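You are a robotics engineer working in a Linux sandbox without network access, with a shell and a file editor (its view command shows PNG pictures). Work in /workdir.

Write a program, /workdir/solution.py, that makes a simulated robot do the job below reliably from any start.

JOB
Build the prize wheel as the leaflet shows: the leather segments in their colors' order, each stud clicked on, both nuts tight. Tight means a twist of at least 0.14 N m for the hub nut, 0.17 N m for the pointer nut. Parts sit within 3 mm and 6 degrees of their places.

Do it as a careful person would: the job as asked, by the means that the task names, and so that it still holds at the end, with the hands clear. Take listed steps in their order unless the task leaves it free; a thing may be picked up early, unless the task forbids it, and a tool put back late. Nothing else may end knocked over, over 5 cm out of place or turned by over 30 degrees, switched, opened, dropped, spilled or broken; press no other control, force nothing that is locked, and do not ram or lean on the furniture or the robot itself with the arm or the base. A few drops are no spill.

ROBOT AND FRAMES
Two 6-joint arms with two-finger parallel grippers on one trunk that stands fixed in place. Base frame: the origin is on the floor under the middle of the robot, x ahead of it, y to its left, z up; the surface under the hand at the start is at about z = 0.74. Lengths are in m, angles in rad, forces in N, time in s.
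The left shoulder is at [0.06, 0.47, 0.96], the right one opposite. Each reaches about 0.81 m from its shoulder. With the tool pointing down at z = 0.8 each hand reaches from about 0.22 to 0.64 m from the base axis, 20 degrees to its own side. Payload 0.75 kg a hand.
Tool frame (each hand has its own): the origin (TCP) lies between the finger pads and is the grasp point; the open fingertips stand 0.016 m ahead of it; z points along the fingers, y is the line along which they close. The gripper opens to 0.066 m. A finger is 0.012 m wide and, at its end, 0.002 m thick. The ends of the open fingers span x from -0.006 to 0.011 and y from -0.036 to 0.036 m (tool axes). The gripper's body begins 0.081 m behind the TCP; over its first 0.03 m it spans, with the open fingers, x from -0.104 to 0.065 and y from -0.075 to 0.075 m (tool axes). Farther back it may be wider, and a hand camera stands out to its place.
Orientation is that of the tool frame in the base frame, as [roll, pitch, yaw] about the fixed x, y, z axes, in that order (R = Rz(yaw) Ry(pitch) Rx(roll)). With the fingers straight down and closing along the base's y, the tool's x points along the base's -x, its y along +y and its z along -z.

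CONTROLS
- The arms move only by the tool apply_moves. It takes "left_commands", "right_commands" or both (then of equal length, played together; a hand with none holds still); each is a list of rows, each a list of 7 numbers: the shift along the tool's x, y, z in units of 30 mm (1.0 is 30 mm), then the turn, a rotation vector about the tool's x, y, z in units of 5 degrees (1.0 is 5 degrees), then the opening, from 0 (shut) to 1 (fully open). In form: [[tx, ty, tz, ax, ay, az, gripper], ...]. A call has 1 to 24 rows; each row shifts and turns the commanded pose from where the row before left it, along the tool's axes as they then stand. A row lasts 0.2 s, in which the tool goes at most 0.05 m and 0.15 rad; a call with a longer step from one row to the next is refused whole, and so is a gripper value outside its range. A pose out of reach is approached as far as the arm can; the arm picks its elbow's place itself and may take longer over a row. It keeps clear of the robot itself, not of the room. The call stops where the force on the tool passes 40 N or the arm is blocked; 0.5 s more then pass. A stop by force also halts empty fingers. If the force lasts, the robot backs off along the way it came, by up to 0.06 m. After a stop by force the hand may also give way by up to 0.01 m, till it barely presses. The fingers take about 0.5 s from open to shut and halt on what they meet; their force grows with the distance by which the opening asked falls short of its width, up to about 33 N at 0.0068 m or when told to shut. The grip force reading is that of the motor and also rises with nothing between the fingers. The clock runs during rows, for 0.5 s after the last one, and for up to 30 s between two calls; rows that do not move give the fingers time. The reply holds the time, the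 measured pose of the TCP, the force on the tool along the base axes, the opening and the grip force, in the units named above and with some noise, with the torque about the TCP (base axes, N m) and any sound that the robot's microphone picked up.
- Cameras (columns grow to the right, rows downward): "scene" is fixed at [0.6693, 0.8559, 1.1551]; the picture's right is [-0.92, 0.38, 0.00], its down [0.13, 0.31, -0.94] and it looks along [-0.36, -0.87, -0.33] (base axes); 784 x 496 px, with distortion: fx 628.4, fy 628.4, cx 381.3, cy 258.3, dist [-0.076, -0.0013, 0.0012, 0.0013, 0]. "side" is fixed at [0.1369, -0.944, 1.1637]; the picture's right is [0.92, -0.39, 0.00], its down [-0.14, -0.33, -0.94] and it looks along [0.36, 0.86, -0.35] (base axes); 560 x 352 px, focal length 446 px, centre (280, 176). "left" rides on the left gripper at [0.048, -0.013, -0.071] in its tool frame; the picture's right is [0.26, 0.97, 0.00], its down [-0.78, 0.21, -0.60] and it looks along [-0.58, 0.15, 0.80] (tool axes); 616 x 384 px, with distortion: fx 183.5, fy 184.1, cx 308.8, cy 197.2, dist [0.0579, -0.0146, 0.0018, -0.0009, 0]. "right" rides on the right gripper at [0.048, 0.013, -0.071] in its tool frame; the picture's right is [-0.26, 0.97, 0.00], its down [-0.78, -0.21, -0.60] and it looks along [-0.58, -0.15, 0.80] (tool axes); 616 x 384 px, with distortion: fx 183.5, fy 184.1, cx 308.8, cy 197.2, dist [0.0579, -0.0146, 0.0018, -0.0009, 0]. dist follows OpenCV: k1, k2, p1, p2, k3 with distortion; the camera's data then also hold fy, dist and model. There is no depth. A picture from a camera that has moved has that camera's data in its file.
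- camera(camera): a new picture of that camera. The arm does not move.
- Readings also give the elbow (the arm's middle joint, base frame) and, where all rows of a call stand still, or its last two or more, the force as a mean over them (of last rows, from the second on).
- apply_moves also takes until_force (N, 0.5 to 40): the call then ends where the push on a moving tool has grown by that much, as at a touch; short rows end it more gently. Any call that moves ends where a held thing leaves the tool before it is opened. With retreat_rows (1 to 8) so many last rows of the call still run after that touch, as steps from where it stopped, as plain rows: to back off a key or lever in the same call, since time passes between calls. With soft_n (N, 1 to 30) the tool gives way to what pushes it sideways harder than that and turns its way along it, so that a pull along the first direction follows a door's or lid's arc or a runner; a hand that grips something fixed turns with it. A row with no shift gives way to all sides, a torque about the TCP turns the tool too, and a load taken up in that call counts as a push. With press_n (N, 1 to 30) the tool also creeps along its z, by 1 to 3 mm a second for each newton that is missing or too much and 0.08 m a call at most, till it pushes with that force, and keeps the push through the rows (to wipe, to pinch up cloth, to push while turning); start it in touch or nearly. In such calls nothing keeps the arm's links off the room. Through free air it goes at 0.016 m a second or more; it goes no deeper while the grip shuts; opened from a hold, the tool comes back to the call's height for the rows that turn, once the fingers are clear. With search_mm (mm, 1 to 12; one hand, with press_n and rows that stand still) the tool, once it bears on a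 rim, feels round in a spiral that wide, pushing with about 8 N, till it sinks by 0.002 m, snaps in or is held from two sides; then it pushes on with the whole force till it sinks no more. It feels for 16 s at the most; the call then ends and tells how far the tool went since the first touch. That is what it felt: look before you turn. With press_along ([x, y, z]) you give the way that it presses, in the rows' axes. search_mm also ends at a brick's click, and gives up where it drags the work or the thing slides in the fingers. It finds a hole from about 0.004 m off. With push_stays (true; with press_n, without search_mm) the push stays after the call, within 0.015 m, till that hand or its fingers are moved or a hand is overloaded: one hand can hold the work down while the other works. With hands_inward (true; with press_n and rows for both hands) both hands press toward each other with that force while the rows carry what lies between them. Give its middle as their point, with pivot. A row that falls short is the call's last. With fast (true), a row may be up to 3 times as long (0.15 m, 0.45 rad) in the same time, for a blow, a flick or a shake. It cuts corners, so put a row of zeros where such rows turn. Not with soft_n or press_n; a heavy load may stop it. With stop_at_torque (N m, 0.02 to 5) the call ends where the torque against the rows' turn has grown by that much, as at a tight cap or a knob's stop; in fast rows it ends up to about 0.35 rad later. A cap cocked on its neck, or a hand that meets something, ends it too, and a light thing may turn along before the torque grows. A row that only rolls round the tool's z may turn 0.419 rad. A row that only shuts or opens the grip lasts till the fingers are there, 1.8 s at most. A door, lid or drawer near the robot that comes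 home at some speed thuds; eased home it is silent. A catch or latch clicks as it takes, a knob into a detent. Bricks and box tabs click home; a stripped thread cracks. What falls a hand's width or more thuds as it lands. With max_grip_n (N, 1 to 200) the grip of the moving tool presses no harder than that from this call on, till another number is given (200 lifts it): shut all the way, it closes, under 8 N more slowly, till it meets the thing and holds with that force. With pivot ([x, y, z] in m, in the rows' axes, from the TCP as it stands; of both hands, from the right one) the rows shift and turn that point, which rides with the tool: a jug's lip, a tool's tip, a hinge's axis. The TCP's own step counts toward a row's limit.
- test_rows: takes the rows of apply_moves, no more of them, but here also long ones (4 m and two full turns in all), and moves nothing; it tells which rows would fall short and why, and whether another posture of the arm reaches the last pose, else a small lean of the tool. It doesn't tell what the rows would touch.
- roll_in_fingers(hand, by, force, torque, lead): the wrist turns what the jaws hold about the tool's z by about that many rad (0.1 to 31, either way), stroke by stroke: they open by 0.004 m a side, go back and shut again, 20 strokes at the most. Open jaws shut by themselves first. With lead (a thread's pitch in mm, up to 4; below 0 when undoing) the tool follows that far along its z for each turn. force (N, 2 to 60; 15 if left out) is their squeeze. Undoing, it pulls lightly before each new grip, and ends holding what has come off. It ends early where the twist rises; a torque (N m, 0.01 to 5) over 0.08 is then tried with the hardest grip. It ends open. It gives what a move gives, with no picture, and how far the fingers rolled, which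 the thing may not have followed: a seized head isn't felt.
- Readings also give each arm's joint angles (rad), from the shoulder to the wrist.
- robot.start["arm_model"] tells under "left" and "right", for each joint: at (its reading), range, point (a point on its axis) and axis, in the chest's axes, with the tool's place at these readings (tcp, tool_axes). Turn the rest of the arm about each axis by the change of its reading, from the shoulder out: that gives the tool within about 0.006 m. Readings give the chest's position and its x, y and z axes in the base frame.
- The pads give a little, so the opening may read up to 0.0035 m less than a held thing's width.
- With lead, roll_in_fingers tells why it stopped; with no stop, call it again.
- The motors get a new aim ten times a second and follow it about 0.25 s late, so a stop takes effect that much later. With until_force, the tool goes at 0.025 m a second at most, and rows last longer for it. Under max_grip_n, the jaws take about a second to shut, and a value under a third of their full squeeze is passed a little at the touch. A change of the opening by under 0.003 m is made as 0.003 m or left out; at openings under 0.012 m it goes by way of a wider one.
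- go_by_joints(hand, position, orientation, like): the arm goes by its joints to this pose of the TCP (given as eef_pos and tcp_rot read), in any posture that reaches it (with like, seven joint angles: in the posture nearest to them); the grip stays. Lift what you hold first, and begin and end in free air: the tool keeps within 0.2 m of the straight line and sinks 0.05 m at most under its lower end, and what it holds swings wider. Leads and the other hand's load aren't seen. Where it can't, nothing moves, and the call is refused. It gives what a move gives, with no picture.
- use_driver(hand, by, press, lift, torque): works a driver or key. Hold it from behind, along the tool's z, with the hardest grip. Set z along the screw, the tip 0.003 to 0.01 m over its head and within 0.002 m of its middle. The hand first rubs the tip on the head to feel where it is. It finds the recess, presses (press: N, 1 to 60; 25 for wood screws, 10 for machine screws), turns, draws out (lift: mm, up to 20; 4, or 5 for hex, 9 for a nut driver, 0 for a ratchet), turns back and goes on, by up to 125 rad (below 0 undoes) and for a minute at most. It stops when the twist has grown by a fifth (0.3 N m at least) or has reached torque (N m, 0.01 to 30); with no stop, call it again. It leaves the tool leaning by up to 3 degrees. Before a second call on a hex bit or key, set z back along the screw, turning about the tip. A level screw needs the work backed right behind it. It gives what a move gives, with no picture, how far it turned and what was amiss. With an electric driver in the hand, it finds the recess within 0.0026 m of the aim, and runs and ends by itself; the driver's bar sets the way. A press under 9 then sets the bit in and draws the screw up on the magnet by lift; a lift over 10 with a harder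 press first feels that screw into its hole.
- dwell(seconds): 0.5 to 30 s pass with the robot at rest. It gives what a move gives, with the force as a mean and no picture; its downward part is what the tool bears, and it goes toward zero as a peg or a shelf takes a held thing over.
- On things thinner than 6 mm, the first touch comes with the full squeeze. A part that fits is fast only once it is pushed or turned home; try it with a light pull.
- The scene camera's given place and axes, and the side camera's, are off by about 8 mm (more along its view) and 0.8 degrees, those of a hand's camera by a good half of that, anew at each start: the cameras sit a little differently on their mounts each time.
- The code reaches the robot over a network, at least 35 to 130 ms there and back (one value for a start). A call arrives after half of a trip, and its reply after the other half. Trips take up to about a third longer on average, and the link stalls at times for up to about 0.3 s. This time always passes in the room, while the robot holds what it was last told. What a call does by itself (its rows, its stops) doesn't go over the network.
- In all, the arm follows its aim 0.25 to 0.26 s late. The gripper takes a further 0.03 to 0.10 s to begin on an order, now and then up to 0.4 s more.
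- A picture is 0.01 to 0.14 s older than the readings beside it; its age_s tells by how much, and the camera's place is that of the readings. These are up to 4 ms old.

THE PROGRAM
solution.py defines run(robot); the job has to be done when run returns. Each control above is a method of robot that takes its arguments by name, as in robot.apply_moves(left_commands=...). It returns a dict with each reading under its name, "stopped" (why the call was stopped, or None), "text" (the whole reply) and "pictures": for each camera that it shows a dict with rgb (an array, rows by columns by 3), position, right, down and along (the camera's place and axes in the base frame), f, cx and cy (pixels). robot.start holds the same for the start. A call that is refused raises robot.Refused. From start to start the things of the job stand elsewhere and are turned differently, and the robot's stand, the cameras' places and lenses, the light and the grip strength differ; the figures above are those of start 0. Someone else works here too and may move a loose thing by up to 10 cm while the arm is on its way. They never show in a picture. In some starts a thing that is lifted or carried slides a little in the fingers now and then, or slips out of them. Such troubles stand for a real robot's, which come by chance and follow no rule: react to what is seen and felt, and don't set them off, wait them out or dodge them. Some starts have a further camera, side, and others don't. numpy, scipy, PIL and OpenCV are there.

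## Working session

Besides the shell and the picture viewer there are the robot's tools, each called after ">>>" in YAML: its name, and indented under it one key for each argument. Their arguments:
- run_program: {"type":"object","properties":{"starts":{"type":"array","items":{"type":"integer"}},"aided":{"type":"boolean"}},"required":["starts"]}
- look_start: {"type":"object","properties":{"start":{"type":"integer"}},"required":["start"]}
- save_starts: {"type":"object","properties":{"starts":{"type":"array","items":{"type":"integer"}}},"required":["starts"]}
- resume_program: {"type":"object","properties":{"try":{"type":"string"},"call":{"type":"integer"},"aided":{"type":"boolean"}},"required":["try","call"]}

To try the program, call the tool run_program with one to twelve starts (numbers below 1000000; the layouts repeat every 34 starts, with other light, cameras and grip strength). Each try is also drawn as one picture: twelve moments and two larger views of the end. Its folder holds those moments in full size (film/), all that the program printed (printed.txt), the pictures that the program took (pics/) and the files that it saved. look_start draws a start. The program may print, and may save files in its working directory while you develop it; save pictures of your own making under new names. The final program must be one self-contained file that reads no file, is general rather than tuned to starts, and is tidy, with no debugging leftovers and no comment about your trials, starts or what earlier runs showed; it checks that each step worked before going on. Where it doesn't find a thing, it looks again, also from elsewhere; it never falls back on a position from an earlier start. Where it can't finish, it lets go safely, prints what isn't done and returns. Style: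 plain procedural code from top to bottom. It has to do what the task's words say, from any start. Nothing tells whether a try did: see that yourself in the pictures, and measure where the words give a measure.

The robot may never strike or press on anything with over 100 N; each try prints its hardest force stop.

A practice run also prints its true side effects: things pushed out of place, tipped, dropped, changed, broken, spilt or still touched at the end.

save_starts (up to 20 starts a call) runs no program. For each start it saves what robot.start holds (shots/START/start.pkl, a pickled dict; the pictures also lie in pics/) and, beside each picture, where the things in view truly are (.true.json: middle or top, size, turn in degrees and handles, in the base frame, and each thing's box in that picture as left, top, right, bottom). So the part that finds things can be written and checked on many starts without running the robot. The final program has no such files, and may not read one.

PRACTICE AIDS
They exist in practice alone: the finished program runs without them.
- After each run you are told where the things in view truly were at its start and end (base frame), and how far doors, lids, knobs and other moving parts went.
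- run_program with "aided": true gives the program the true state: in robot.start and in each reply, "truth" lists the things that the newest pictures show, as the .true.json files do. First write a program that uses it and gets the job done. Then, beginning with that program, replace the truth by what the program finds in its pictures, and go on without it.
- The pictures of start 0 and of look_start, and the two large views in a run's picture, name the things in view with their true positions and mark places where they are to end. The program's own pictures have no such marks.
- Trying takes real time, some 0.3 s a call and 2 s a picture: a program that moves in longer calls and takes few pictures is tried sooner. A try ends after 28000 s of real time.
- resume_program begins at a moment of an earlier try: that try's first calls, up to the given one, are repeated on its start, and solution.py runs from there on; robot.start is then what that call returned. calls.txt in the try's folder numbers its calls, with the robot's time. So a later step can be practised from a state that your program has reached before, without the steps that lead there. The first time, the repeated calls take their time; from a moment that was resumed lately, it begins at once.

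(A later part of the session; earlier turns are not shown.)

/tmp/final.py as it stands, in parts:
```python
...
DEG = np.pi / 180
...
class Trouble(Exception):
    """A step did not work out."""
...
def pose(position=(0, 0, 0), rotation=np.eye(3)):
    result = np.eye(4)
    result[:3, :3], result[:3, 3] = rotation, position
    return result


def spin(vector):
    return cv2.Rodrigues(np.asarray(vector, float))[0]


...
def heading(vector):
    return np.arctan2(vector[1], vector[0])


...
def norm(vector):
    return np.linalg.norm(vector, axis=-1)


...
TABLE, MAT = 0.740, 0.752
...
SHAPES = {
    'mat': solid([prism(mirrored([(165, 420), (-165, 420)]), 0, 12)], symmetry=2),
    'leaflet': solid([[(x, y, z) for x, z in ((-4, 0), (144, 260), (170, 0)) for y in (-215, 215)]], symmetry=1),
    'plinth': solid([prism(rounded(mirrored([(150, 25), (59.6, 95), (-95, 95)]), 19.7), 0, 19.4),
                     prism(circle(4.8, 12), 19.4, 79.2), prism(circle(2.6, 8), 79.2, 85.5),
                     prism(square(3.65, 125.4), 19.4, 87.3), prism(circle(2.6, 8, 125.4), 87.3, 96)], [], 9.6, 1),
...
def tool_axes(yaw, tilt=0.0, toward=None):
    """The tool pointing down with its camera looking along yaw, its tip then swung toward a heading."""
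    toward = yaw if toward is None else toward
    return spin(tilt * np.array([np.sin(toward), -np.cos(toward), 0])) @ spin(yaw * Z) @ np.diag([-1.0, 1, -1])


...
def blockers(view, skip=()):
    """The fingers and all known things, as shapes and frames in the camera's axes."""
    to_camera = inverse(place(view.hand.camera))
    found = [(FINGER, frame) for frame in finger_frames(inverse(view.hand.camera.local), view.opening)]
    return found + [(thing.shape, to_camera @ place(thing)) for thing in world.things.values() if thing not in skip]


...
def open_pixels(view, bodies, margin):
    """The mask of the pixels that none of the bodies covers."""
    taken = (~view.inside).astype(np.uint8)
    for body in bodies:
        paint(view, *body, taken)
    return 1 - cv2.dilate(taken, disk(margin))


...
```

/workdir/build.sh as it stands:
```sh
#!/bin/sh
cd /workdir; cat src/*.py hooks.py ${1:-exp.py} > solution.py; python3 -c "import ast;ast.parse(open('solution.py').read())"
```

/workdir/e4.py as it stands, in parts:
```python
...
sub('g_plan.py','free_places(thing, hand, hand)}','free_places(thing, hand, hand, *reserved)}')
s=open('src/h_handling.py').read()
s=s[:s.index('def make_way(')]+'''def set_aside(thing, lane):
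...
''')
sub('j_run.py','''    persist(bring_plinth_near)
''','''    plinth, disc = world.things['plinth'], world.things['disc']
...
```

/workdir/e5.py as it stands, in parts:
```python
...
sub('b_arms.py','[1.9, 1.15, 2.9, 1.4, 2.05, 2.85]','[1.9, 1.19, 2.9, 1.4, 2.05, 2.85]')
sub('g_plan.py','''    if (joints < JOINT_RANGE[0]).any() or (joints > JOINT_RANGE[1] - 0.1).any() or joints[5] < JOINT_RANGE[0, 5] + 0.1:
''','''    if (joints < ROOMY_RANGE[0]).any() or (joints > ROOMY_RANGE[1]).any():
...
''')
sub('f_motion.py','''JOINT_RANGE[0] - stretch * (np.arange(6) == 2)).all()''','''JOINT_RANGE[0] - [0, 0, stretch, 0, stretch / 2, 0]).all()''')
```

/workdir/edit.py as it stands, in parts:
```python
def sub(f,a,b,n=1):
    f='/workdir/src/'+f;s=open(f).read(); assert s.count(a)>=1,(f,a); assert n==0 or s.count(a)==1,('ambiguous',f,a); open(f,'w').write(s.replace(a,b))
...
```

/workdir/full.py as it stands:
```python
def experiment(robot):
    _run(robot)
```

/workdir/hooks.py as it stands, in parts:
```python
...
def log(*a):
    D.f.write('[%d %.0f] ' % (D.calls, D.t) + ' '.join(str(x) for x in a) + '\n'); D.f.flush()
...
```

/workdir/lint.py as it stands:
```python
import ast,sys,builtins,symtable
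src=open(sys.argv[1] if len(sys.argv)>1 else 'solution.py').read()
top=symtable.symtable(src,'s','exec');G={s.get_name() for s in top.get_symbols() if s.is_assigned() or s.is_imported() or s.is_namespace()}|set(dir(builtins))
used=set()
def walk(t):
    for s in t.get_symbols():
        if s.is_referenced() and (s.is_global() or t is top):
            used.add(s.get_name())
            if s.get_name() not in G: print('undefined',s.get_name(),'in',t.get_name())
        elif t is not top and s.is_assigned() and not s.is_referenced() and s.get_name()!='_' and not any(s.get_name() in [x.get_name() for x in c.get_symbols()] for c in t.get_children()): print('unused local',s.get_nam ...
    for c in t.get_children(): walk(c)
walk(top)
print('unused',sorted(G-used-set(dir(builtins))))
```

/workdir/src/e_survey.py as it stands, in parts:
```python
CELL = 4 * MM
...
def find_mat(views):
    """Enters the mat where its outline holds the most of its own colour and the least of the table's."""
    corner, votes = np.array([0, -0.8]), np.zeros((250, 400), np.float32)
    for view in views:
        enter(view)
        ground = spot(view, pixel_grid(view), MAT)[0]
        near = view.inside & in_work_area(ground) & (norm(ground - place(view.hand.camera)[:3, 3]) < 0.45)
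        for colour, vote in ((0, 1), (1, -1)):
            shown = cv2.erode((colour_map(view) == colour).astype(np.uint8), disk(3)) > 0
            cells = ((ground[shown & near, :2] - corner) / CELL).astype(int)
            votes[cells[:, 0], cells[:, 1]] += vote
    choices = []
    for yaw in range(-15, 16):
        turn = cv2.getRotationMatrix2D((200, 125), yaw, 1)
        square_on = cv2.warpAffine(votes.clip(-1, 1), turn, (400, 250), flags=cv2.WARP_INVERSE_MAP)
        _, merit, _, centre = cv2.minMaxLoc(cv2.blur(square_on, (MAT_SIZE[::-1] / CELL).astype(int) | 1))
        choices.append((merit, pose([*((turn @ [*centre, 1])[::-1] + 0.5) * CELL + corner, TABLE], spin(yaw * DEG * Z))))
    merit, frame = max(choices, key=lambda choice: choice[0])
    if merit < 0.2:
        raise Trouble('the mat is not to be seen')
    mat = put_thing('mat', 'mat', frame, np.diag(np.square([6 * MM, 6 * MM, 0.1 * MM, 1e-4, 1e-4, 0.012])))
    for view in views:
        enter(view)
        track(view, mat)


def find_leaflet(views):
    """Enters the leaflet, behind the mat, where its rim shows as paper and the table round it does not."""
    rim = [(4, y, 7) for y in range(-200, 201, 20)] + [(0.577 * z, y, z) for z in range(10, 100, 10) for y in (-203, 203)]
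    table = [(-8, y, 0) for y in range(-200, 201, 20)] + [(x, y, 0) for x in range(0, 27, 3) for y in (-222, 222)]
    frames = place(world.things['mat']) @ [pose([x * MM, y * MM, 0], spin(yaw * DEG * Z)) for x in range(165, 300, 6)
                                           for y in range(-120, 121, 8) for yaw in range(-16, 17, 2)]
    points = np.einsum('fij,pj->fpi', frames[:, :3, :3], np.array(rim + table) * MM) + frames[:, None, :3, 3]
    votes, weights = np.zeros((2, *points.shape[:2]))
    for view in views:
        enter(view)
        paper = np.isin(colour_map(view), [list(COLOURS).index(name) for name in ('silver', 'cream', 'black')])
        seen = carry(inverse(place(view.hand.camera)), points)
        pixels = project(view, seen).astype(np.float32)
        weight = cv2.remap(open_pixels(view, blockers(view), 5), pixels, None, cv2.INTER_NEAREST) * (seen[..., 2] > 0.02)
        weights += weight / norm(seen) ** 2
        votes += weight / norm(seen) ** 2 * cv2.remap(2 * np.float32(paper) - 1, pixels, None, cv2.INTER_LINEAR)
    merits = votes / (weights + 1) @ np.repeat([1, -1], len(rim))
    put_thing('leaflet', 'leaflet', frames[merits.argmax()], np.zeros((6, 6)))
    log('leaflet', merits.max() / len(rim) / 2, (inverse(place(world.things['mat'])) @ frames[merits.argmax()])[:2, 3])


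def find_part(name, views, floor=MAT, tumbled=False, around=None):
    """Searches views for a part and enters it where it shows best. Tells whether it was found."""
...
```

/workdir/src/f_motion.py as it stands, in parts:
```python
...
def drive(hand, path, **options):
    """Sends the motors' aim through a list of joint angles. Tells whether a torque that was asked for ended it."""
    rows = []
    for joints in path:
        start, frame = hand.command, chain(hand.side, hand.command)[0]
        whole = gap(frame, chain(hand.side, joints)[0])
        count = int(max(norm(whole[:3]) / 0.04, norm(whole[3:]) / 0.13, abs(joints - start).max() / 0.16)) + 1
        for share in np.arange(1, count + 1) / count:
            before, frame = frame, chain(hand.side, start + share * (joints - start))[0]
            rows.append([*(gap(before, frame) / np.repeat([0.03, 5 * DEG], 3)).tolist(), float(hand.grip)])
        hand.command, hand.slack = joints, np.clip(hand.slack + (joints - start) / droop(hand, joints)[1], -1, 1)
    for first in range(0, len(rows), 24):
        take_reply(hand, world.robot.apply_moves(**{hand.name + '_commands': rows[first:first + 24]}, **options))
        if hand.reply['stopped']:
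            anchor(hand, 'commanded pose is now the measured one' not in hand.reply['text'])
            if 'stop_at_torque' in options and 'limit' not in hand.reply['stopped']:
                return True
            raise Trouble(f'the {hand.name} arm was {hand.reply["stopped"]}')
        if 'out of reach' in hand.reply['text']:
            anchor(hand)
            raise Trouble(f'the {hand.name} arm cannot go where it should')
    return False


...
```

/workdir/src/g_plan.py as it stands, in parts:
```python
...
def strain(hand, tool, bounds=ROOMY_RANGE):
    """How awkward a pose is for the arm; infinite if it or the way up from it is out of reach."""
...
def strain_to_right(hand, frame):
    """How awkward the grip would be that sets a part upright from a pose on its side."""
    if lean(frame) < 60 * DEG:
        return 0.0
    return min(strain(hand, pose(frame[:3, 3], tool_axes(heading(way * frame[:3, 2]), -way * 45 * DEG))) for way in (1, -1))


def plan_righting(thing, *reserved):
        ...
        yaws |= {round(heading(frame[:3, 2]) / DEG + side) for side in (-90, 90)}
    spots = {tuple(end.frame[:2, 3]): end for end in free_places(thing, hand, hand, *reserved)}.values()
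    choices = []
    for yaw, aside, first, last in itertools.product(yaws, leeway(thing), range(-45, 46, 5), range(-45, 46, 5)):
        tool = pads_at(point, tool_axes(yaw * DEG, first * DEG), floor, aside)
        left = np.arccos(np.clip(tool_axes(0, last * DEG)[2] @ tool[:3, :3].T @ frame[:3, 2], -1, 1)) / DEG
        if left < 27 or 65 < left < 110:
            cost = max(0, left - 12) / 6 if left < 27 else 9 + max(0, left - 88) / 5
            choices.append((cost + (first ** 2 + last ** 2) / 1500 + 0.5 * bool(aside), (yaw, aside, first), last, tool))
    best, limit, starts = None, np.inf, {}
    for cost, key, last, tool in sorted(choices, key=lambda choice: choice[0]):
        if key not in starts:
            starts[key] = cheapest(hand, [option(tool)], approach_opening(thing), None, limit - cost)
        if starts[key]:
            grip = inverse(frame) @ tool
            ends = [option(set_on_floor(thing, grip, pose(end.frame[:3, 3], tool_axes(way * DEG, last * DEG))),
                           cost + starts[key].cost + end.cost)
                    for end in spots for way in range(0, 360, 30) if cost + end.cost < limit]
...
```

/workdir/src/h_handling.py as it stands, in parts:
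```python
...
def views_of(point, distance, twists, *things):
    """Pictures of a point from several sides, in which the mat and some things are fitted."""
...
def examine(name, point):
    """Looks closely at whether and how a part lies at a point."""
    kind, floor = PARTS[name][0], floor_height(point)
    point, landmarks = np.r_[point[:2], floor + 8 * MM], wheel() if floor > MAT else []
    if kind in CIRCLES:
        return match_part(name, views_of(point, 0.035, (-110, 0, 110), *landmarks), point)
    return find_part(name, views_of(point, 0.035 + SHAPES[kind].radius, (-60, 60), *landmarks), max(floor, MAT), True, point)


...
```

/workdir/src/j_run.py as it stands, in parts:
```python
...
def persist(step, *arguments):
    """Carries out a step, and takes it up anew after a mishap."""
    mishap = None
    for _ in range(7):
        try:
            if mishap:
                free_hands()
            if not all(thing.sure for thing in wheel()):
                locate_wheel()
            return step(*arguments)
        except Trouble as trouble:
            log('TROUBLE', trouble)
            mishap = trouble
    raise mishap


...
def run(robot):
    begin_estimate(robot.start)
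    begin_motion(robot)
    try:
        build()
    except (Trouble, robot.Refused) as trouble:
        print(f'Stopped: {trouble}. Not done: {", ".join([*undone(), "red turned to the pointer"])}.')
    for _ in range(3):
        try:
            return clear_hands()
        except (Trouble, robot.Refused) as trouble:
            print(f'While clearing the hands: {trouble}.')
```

```bash
cd /workdir && python3 - <<'E'
from edit import *
sub('e_survey.py',"""        choices.append((merit, pose([*((turn @ [*centre, 1])[::-1] + 0.5) * CELL + corner, TABLE], spin(yaw * DEG * Z))))
""","""        position = ((turn @ [*centre, 1])[::-1] + 0.5) * CELL + corner
        choices.append((merit, pose([*position, TABLE], spin(yaw * DEG * Z))))
""")
sub('e_survey.py',"""    rim = [(4, y, 7) for y in range(-200, 201, 20)] + [(0.577 * z, y, z) for z in range(10, 100, 10) for y in (-203, 203)]
""","""    rim = [(4, y, 7) for y in range(-200, 201, 20)]
    rim += [(0.577 * z, y, z) for z in range(10, 100, 10) for y in (-203, 203)]
""")
sub('e_survey.py',"""        weight = cv2.remap(open_pixels(view, blockers(view), 5), pixels, None, cv2.INTER_NEAREST) * (seen[..., 2] > 0.02)
""","""        shown = cv2.remap(open_pixels(view, blockers(view), 5), pixels, None, cv2.INTER_NEAREST)
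        weight = shown * (seen[..., 2] > 0.02) / norm(seen) ** 2
""")
sub('e_survey.py',"""        weights += weight / norm(seen) ** 2
        votes += weight / norm(seen) ** 2 * cv2""","""        weights += weight
        votes += weight * cv2""")
sub('g_plan.py',"""    return min(strain(hand, pose(frame[:3, 3], tool_axes(heading(way * frame[:3, 2]), -way * 45 * DEG))) for way in (1, -1))
""","""    return min(strain(hand, pose(frame[:3, 3], tool_axes(heading(way * frame[:3, 2]), -way * 45 * DEG)))
               for way in (1, -1))
""")
sub('g_plan.py',"""            choices.append((cost + (first ** 2 + last ** 2) / 1500 + 0.5 * bool(aside), (yaw, aside, first), last, tool))
""","""            cost += (first ** 2 + last ** 2) / 1500 + 0.5 * bool(aside)
            choices.append((cost, (yaw, aside, first), last, tool))
""")
sub('h_handling.py',"""    return find_part(name, views_of(point, 0.035 + SHAPES[kind].radius, (-60, 60), *landmarks), max(floor, MAT), True, point)
""","""    views = views_of(point, 0.035 + SHAPES[kind].radius, (-60, 60), *landmarks)
    return find_part(name, views, max(floor, MAT), True, point)
""")
sub('j_run.py',"""        except Trouble as trouble:
            log('TROUBLE', trouble)
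            mishap = trouble
""","""        except (Trouble, ValueError) as trouble:
            log('TROUBLE', trouble, traceback.format_exc() * isinstance(trouble, ValueError))
            print(f'Mishap: {trouble}.')
            mishap = trouble
""")
sub('j_run.py',"""    except (Trouble, robot.Refused) as trouble:
        print(f'Stopped: {trouble}. Not done""","""    except Exception as trouble:
        log(traceback.format_exc())
        print(f'Stopped: {trouble}. Not done""")
sub('f_motion.py',"""            raise Trouble(f'the {hand.name} arm was {hand.reply["stopped"]}')""","""            raise Trouble(f'the {hand.name} arm was {hand.reply["stopped"].split(";")[0]}')""")
E
grep -l "wheel is not where" runs/03[1-6]*/log.txt; grep -h "wheel found" runs/03[1-6]*/log.txt | head; grep -c "slip\|SLID" runs/036*/log.txt | head -12; python3 - <<'E'
import re,glob,collections
c=collections.Counter()
for f in glob.glob('/workdir/runs/03[1-6]*/log.txt'):
    for l in open(f):
        if 'TROUBLE' in l:
            t=l.split('TROUBLE')[1].strip();t=re.sub(r'\d+','N',t);t=re.sub(r'\b(blue|cream|red|green|black|yellow)\b','SEG',t);t=re.sub('left|right','H',t);c[t[:90]]+=1
for k,v in c.most_common(): print(v,k)
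E
```

```text
runs/031_start219/log.txt
[1064 1775] wheel found 0.8547149421901611 [-3.9 -0.1  0.   0.   0.  -0.1]
runs/036_start272/log.txt:0
runs/036_start274/log.txt:1
runs/036_start275/log.txt:1
runs/036_start276/log.txt:4
runs/036_start277/log.txt:0
runs/036_start279/log.txt:2
runs/036_start280/log.txt:0
runs/036_start281/log.txt:0
runs/036_start283/log.txt:1
runs/036_start296/log.txt:4
runs/036_start302/log.txt:1
runs/036_start305/log.txt:3
22 the stud N does not find its pin
12 the H arm was stopped in row N (H hand): the held thing H the tool; the commanded pose is 
7 the stud N is out of reach
7 the stud N cannot be gripped as planned
7 the stud N cannot be picked up
5 the pointer nut is not to be found
5 something is in the way of the H hand
5 the disc cannot be picked up
5 the stud N was not heard to click
4 the SEG cannot be gripped as planned
3 the H arm was stopped in row N (H hand): the force on the tool passed its limit at N N (th
3 the fingers missed the stud N
2 the SEG does not find its pin
2 the SEG is not where it was
1 the hub nut is not where it was
1 the bush cannot be gripped as planned
1 the cover has slid in the fingers
1 the wheel is not where it was
1 the cover cannot be gripped as planned
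1 the post is not where it was
1 the SEG has slid in the fingers
1 the fingers are held up beside the SEG
```

```bash
cd /workdir && grep -l "nut is not to be found" runs/03[1-6]*/log.txt; grep -l "in the way of" runs/03[1-6]*/log.txt; grep -l "disc cannot be picked" runs/03[1-6]*/log.txt; f=$(grep -l "nut is not to be found" runs/03[1-6]*/log.txt | head -1); grep -n "TROUBLE\|spots\|match poi\|located poi" $f | tail -40 | cut -c1-170; ls -d runs/03*/ | tr '\n' ' '
```

```text
runs/031_start218/log.txt
runs/031_start223/log.txt
runs/031_start225/log.txt
runs/031_start224/log.txt
2082:[2338 4725] spots pointer nut [0.29 0.29 0.27 0.26 0.24 0.21 0.21 0.21]
2092:[2347 4759] match pointer nut 0.13 lean 110 [  5.  -10.    5.6]
2102:[2356 4784] match pointer nut 0.12 lean 110 [ 7.  -9.   5.6]
2103:[2356 4784] TROUBLE the pointer nut is not to be found
2112:[2364 4809] match pointer nut 0.22 lean 155 [-9.   8.   3.6]
2120:[2371 4829] spots pointer nut [0.21]
2128:[2378 4851] spots pointer nut [0.27 0.25 0.22 0.21 0.2 ]
2136:[2385 4873] match pointer nut 0.36 lean 155 [  1.   -3.  -11.4]
2144:[2392 4900] match pointer nut 0.24 lean 155 [  2.   -2.  -10.4]
2166:[2427 4973] spots pointer nut [0.35 0.28 0.28 0.25 0.24 0.23 0.23 0.22]
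2176:[2436 5003] match pointer nut 0.14 lean 110 [ 8.  -9.   5.6]
2186:[2445 5029] match pointer nut 0.00 lean 130 [ 5.  -3.   5.4]
2187:[2445 5029] spots pointer nut [0.35 0.28 0.28 0.25 0.24 0.23 0.23 0.22]
2197:[2454 5064] match pointer nut 0.14 lean 110 [ 7.  -8.   5.6]
2207:[2463 5090] match pointer nut -0.01 lean 180 [-1.   6.  -0.4]
2228:[2497 5153] spots pointer nut [0.29 0.29 0.27 0.26 0.25 0.23 0.22 0.21]
2238:[2506 5182] match pointer nut 0.12 lean 60 [ 7.  -7.   3.2]
2248:[2515 5207] match pointer nut 0.16 lean 110 [-7.   8.   5.6]
2249:[2515 5207] spots pointer nut [0.29 0.29 0.26 0.26 0.25 0.23 0.22 0.21]
2259:[2524 5241] match pointer nut 0.13 lean 110 [ 0.  -9.   5.6]
2269:[2533 5267] match pointer nut 0.11 lean 110 [-7.   6.   5.6]
2270:[2533 5267] TROUBLE the pointer nut is not to be found
2279:[2541 5291] match pointer nut 0.24 lean 90 [-10.    5.    4.5]
2287:[2548 5311] spots pointer nut [0.22]
2295:[2555 5333] spots pointer nut [0.26 0.26 0.23 0.22 0.21]
2303:[2562 5355] match pointer nut 0.24 lean 155 [ -1.   -1.  -11.4]
2311:[2569 5380] match pointer nut 0.39 lean 155 [  1.   -1.  -10.4]
2333:[2604 5455] spots pointer nut [0.33 0.3  0.27 0.25 0.24 0.23 0.23 0.22]
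2343:[2613 5484] match pointer nut 0.16 lean 110 [ 9.  -9.   5.6]
2353:[2622 5510] match pointer nut 0.19 lean 110 [-3.   5.   5.6]
2354:[2622 5510] spots pointer nut [0.33 0.3  0.27 0.25 0.24 0.23 0.23 0.22]
2364:[2631 5540] match pointer nut 0.20 lean 110 [  9.  -10.    5.6]
2374:[2640 5566] match pointer nut 0.20 lean 110 [-2.   8.   5.6]
2394:[2673 5626] spots pointer nut [0.3  0.29 0.29 0.26 0.23 0.22 0.22 0.21]
2404:[2682 5654] match pointer nut 0.09 lean 130 [ 9.  -9.   5.4]
2413:[2690 5679] match pointer nut 0.29 lean 180 [ 4.   0.  -0.4]
2414:[2690 5679] spots pointer nut [0.3  0.29 0.29 0.26 0.23 0.22 0.22 0.21]
2426:[2701 5713] match pointer nut 0.15 lean 180 [ 5.   0.  -0.4]
2435:[2709 5737] match pointer nut 0.26 lean 180 [ 2.   1.  -0.4]
2436:[2709 5737] TROUBLE the pointer nut is not to be found
runs/030_start251/ runs/030_start253/ runs/031_start216/ runs/031_start217/ runs/031_start218/ runs/031_start219/ runs/031_start220/ runs/031_start221/ runs/031_start222/ runs/031_start223/ runs/031_start224/ runs/031_start225/ runs/031_start226/ runs/031_start227/ runs/032_start225/ runs/033_start225/ runs/034_start225/ runs/035_start224/ runs/035_start225/ runs/035_start228/ runs/035_start229/ runs/035_start230/ runs/035_start231/ runs/035_start232/ runs/035_start233/ runs/035_start234/ runs/035_start235/ runs/035_start236/ runs/035_start237/ runs/036_start272/ runs/036_start274/ runs/036_start275/ runs/036_start276/ runs/036_start277/ runs/036_start279/ runs/036_start280/ runs/036_start281/ runs/036_start283/ runs/036_start296/ runs/036_start302/ runs/036_start305/ 
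```

```bash
cd /workdir && grep -n "pointer nut" runs/031_start218/log.txt | head -30 | cut -c1-200; n=$(grep -n "STATE pointer nut_held" runs/031_start218/log.txt | head -1 | cut -d: -f1); echo $n; awk '/STATE arrow call/,0' runs/031_start218/log.txt | grep -v "poise\|swing" | head -60 | cut -c1-200
```

```text
16:[34 57] spots pointer nut [0.72 0.41 0.41 0.35 0.29 0.28 0.24 0.23]
1543:[1757 3227] match pointer nut 1.66 lean 0 [ 0.   0.  -0.3]
1547:[1757 3227] located pointer nut [0.415 0.225 0.76 ] lean 0 T:far
1548:[1757 3227] PLAN pointer nut None
1549:[1757 3227] RELAY pointer nut left 0 0.9303895991697111 [ 0.36  -0.01   0.752]
1556:[1766 3247] grasp pointer nut [-0.7 -1.1 -0.9 -0.  -0.1 -0.1]
1562:[1777 3259] PLAN pointer nut ('right', 0, 0, np.float64(0.0))
1568:[1786 3279] grasp pointer nut [ 1.1  0.3  0.9  0.1  0.4 -0.1]
1571:[1789 3281] STATE pointer nut_held call 1789
1613:[1835 3381] match pointer nut 0.24 lean 90 [-6.   2.   4.5]
1621:[1842 3402] spots pointer nut []
1629:[1849 3423] spots pointer nut [0.28 0.25 0.24 0.23 0.23 0.21 0.2 ]
1637:[1856 3444] match pointer nut 0.34 lean 155 [  3.   -3.  -11.4]
1645:[1863 3470] match pointer nut 0.24 lean 155 [  0.   -2.  -10.4]
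1667:[1898 3543] spots pointer nut [0.33 0.28 0.26 0.24 0.24 0.23 0.23 0.22]
1677:[1907 3573] match pointer nut 0.19 lean 110 [  5.  -10.    5.6]
1687:[1916 3598] match pointer nut 0.18 lean 110 [-4.   5.   5.6]
1688:[1916 3598] spots pointer nut [0.33 0.29 0.26 0.24 0.24 0.23 0.23 0.22]
1698:[1925 3633] match pointer nut 0.22 lean 110 [  5.  -10.    5.6]
1708:[1934 3659] match pointer nut 0.24 lean 110 [-4.   4.   5.6]
1728:[1967 3720] spots pointer nut [0.31 0.25 0.25 0.24 0.24 0.23 0.22 0.22]
1738:[1976 3748] match pointer nut 0.13 lean 180 [ 6.  -1.  -0.4]
1748:[1985 3774] match pointer nut 0.00 lean 130 [ 9.  -3.   5.4]
1749:[1985 3774] spots pointer nut [0.31 0.25 0.25 0.24 0.24 0.23 0.22 0.22]
1759:[1994 3807] match pointer nut 0.11 lean 180 [ 4.   0.  -0.4]
1769:[2003 3833] match pointer nut 0.03 lean 110 [-10.    1.    5.6]
1770:[2003 3833] TROUBLE the pointer nut is not to be found
1779:[2011 3857] match pointer nut 0.23 lean 155 [-8.   9.   3.6]
1787:[2018 3878] spots pointer nut []
1795:[2025 3899] spots pointer nut [0.27 0.24 0.24 0.21 0.21 0.21]
1571
[1747 3202] STATE arrow call 1747
[1751 3214] look mat+98
[1754 3221] look mat+95
[1757 3227] look mat+100
[1757 3227] match pointer nut 1.66 lean 0 [ 0.   0.  -0.3]
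[1757 3227]   track True 0.91
[1757 3227]   track True 0.83
[1757 3227]   track True 0.76
[1757 3227] located pointer nut [0.415 0.225 0.76 ] lean 0 T:far
[1757 3227] PLAN pointer nut None
[1757 3227] RELAY pointer nut left 0 0.9303895991697111 [ 0.36  -0.01   0.752]
[1759 3236] look poin+82 mat+97
[1761 3237] look poin+88
[1766 3247] grasp pointer nut [-0.7 -1.1 -0.9 -0.  -0.1 -0.1]
[1769 3249] look poin+90
[1769 3249] held 0.0223 [-0.   0.2 -0.3  0.1 -0.1 -0.2]
[1771 3254] look poin+93 mat+93
[1773 3256] put down [ 0.2  1.3 -0.5  0.  -0.  -0. ]
[1777 3259] look poin+88
[1777 3259] PLAN pointer nut ('right', 0, 0, np.float64(0.0))
[1780 3269] look poin+86 mat+96
[1782 3271] look poin+84
[1786 3279] grasp pointer nut [ 1.1  0.3  0.9  0.1  0.4 -0.1]
[1789 3281] look poin+83
[1789 3281] held 0.0229 [ 0.6  1.1  1.3 -0.1 -0.3 -0.2]
[1789 3281] STATE pointer nut_held call 1789
[1792 3288] look poin+80 plin+83 disc?72 blue+84 crea?68 red?64 gree?76 blac?94 yell?81 cove+84
[1798 3299] look poin+77 plin+90 disc?72 blue+77 crea?68 red?64 gree?76 blac?94 yell?81 cove+85
[1798 3299] ready [ 0.1 -0.3 11.6  0.  -0.1  0.1]
[1799 3301] touch [-0.7  0.3  6.3 -0.2  0.1  0.2]
[1802 3312] pull 1.6899899687661257 [-14.3  -8.4 -13.9]
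[1812 3335] look poin+77 plin+90 disc?72 blue+69 crea?68 red?64 gree?76 blac?94 yell?81 cove+79
[1817 3344] look poin+82 plin+77 disc?72 blue+62 crea?68 red?64 gree?76 blac?94 yell?81 cove+79
[1821 3352] ready [ 0.6 -0.2 12.4 -0.1 -0.1 -0.1]
[1822 3354] touch [ 2.5  0.3  8.9  0.2 -0.8 -0.2]
[1824 3363]    REPLY apply_moves {} ['stops so far: 1, the hardest at 40 N', 'stopped in row 15 (right hand): the force on the tool passed its limit at 40 N (the readings are from after the stop); the
[1824 3363] TROUBLE the right arm was stopped in row 15 (right hand): the force on the tool passed its limit at 40 N (the readings are from after the stop); the commanded pose is now the measured one
[1825 3364]    REPLY apply_moves {} ['stops so far: 1, the hardest at 40 N']
[1826 3365]    REPLY apply_moves {} ['stops so far: 1, the hardest at 40 N']
[1827 3367]    REPLY apply_moves {} ['stops so far: 1, the hardest at 40 N', 'stopped in row 3 (right hand): the held thing left the tool; the commanded pose is now the measured one']
[1827 3367] TROUBLE the right arm was stopped in row 3 (right hand): the held thing left the tool; the commanded pose is now the measured one
[1828 3367]    REPLY apply_moves {} ['stops so far: 1, the hardest at 40 N']
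[1829 3368]    REPLY apply_moves {'max_grip_n': 200} ['stops so far: 1, the hardest at 40 N']
[1830 3370]    REPLY apply_moves {} ['stops so far: 1, the hardest at 40 N']
[1831 3370] look mat+99 plin+83 disc+57 blue+61 crea+70 red+72 gree?76 blac?94 yell+74 cove+63
[1832 3376]    REPLY apply_moves {} ['stops so far: 1, the hardest at 40 N']
[1833 3376] look mat+97 plin+75 disc+50 blue?61 crea+58 red+65 gree+88 blac?94 yell?74 cove?63
[1834 3381]    REPLY apply_moves {} ['stops so far: 1, the hardest at 40 N']
[1835 3381] look mat+94 plin+86 disc+65 blue+77 crea?58 red?65 gree?88 blac?94 yell?74 cove+77
[1835 3381] match pointer nut 0.24 lean 90 [-6.   2.   4.5]
[1836 3389]    REPLY apply_moves {} ['stops so far: 1, the hardest at 40 N']
[1837 3392]    REPLY apply_moves {} ['stops so far: 1, the hardest at 40 N']
[1838 3392] look mat+99
[1839 3397]    REPLY apply_moves {} ['stops so far: 1, the hardest at 40 N']
[1840 3397] look mat+98
[1841 3402]    REPLY apply_moves {} ['stops so far: 1, the hardest at 40 N']
[1842 3402] look mat+100
[1842 3402] spots pointer nut []
[1843 3410]    REPLY apply_moves {} ['stops so far: 1, the hardest at 40 N']
[1844 3413]    REPLY apply_moves {} ['stops so far: 1, the hardest at 40 N']
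```

```bash
cd /workdir && ./build.sh full.py && python3 lint.py && python3 final.py /tmp/final.py && wc -l /tmp/final.py solution.py src/*.py && cat final.py
```

```text
unused local __init__ in Record
unused local centre in rounded
unused local to_camera in blockers
unused local moves in track
unused local window in search
unused local floors in match_stance
unused local total in match_stance
unused local hand in study
unused local run_up in poise
unused local point in plan_move
unused local aside in plan_move
unused local yaws in free_places
unused local flattest in plan_righting
unused local disc in plan_dial
unused local way in plan_dial
unused local way in plan_slide
unused local bearing in plan_slide
unused local tilt in plan_slide
unused local swept in plan_drag
unused local margins in plan_drag
unused local before in stroke
unused local turn in seat_options
unused local start in wind
unused local persistent_id in _P
unused local persistent_load in _U
unused local __init__ in Proxy
unused local __getattr__ in Proxy
unused ['CUBE', 'load_state', 'os', 'run']
2474 lines
  2473 /tmp/final.py
  2598 solution.py
   211 src/a_geometry.py
   158 src/b_arms.py
   177 src/c_edges.py
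   236 src/d_search.py
    87 src/d_tiny.py
   140 src/e_survey.py
   259 src/f_motion.py
   322 src/g_plan.py
   400 src/h_handling.py
   394 src/i_job.py
   146 src/j_run.py
  7601 total
"""Writes the final program: the sources without their logging lines."""
import glob,re,ast,sys
text=''.join(open(f).read() for f in sorted(glob.glob('/workdir/src/*.py')))
lines=[l for l in text.split('\n') if not re.match(r'\s*(log\(|mark\(|off = lambda|D\.)',l)]
out='\n'.join(lines);ast.parse(out)
assert not re.search(r'(?<![\w.])(log|mark|mmdeg|truth_\w+|off)\(|\bD\.',out)
open(sys.argv[1] if sys.argv[1:] else '/workdir/solution.py','w').write(out)
for i,l in enumerate(lines):
    if len(l)>120: print(i+1,len(l),l)
print(len(lines),'lines')
```

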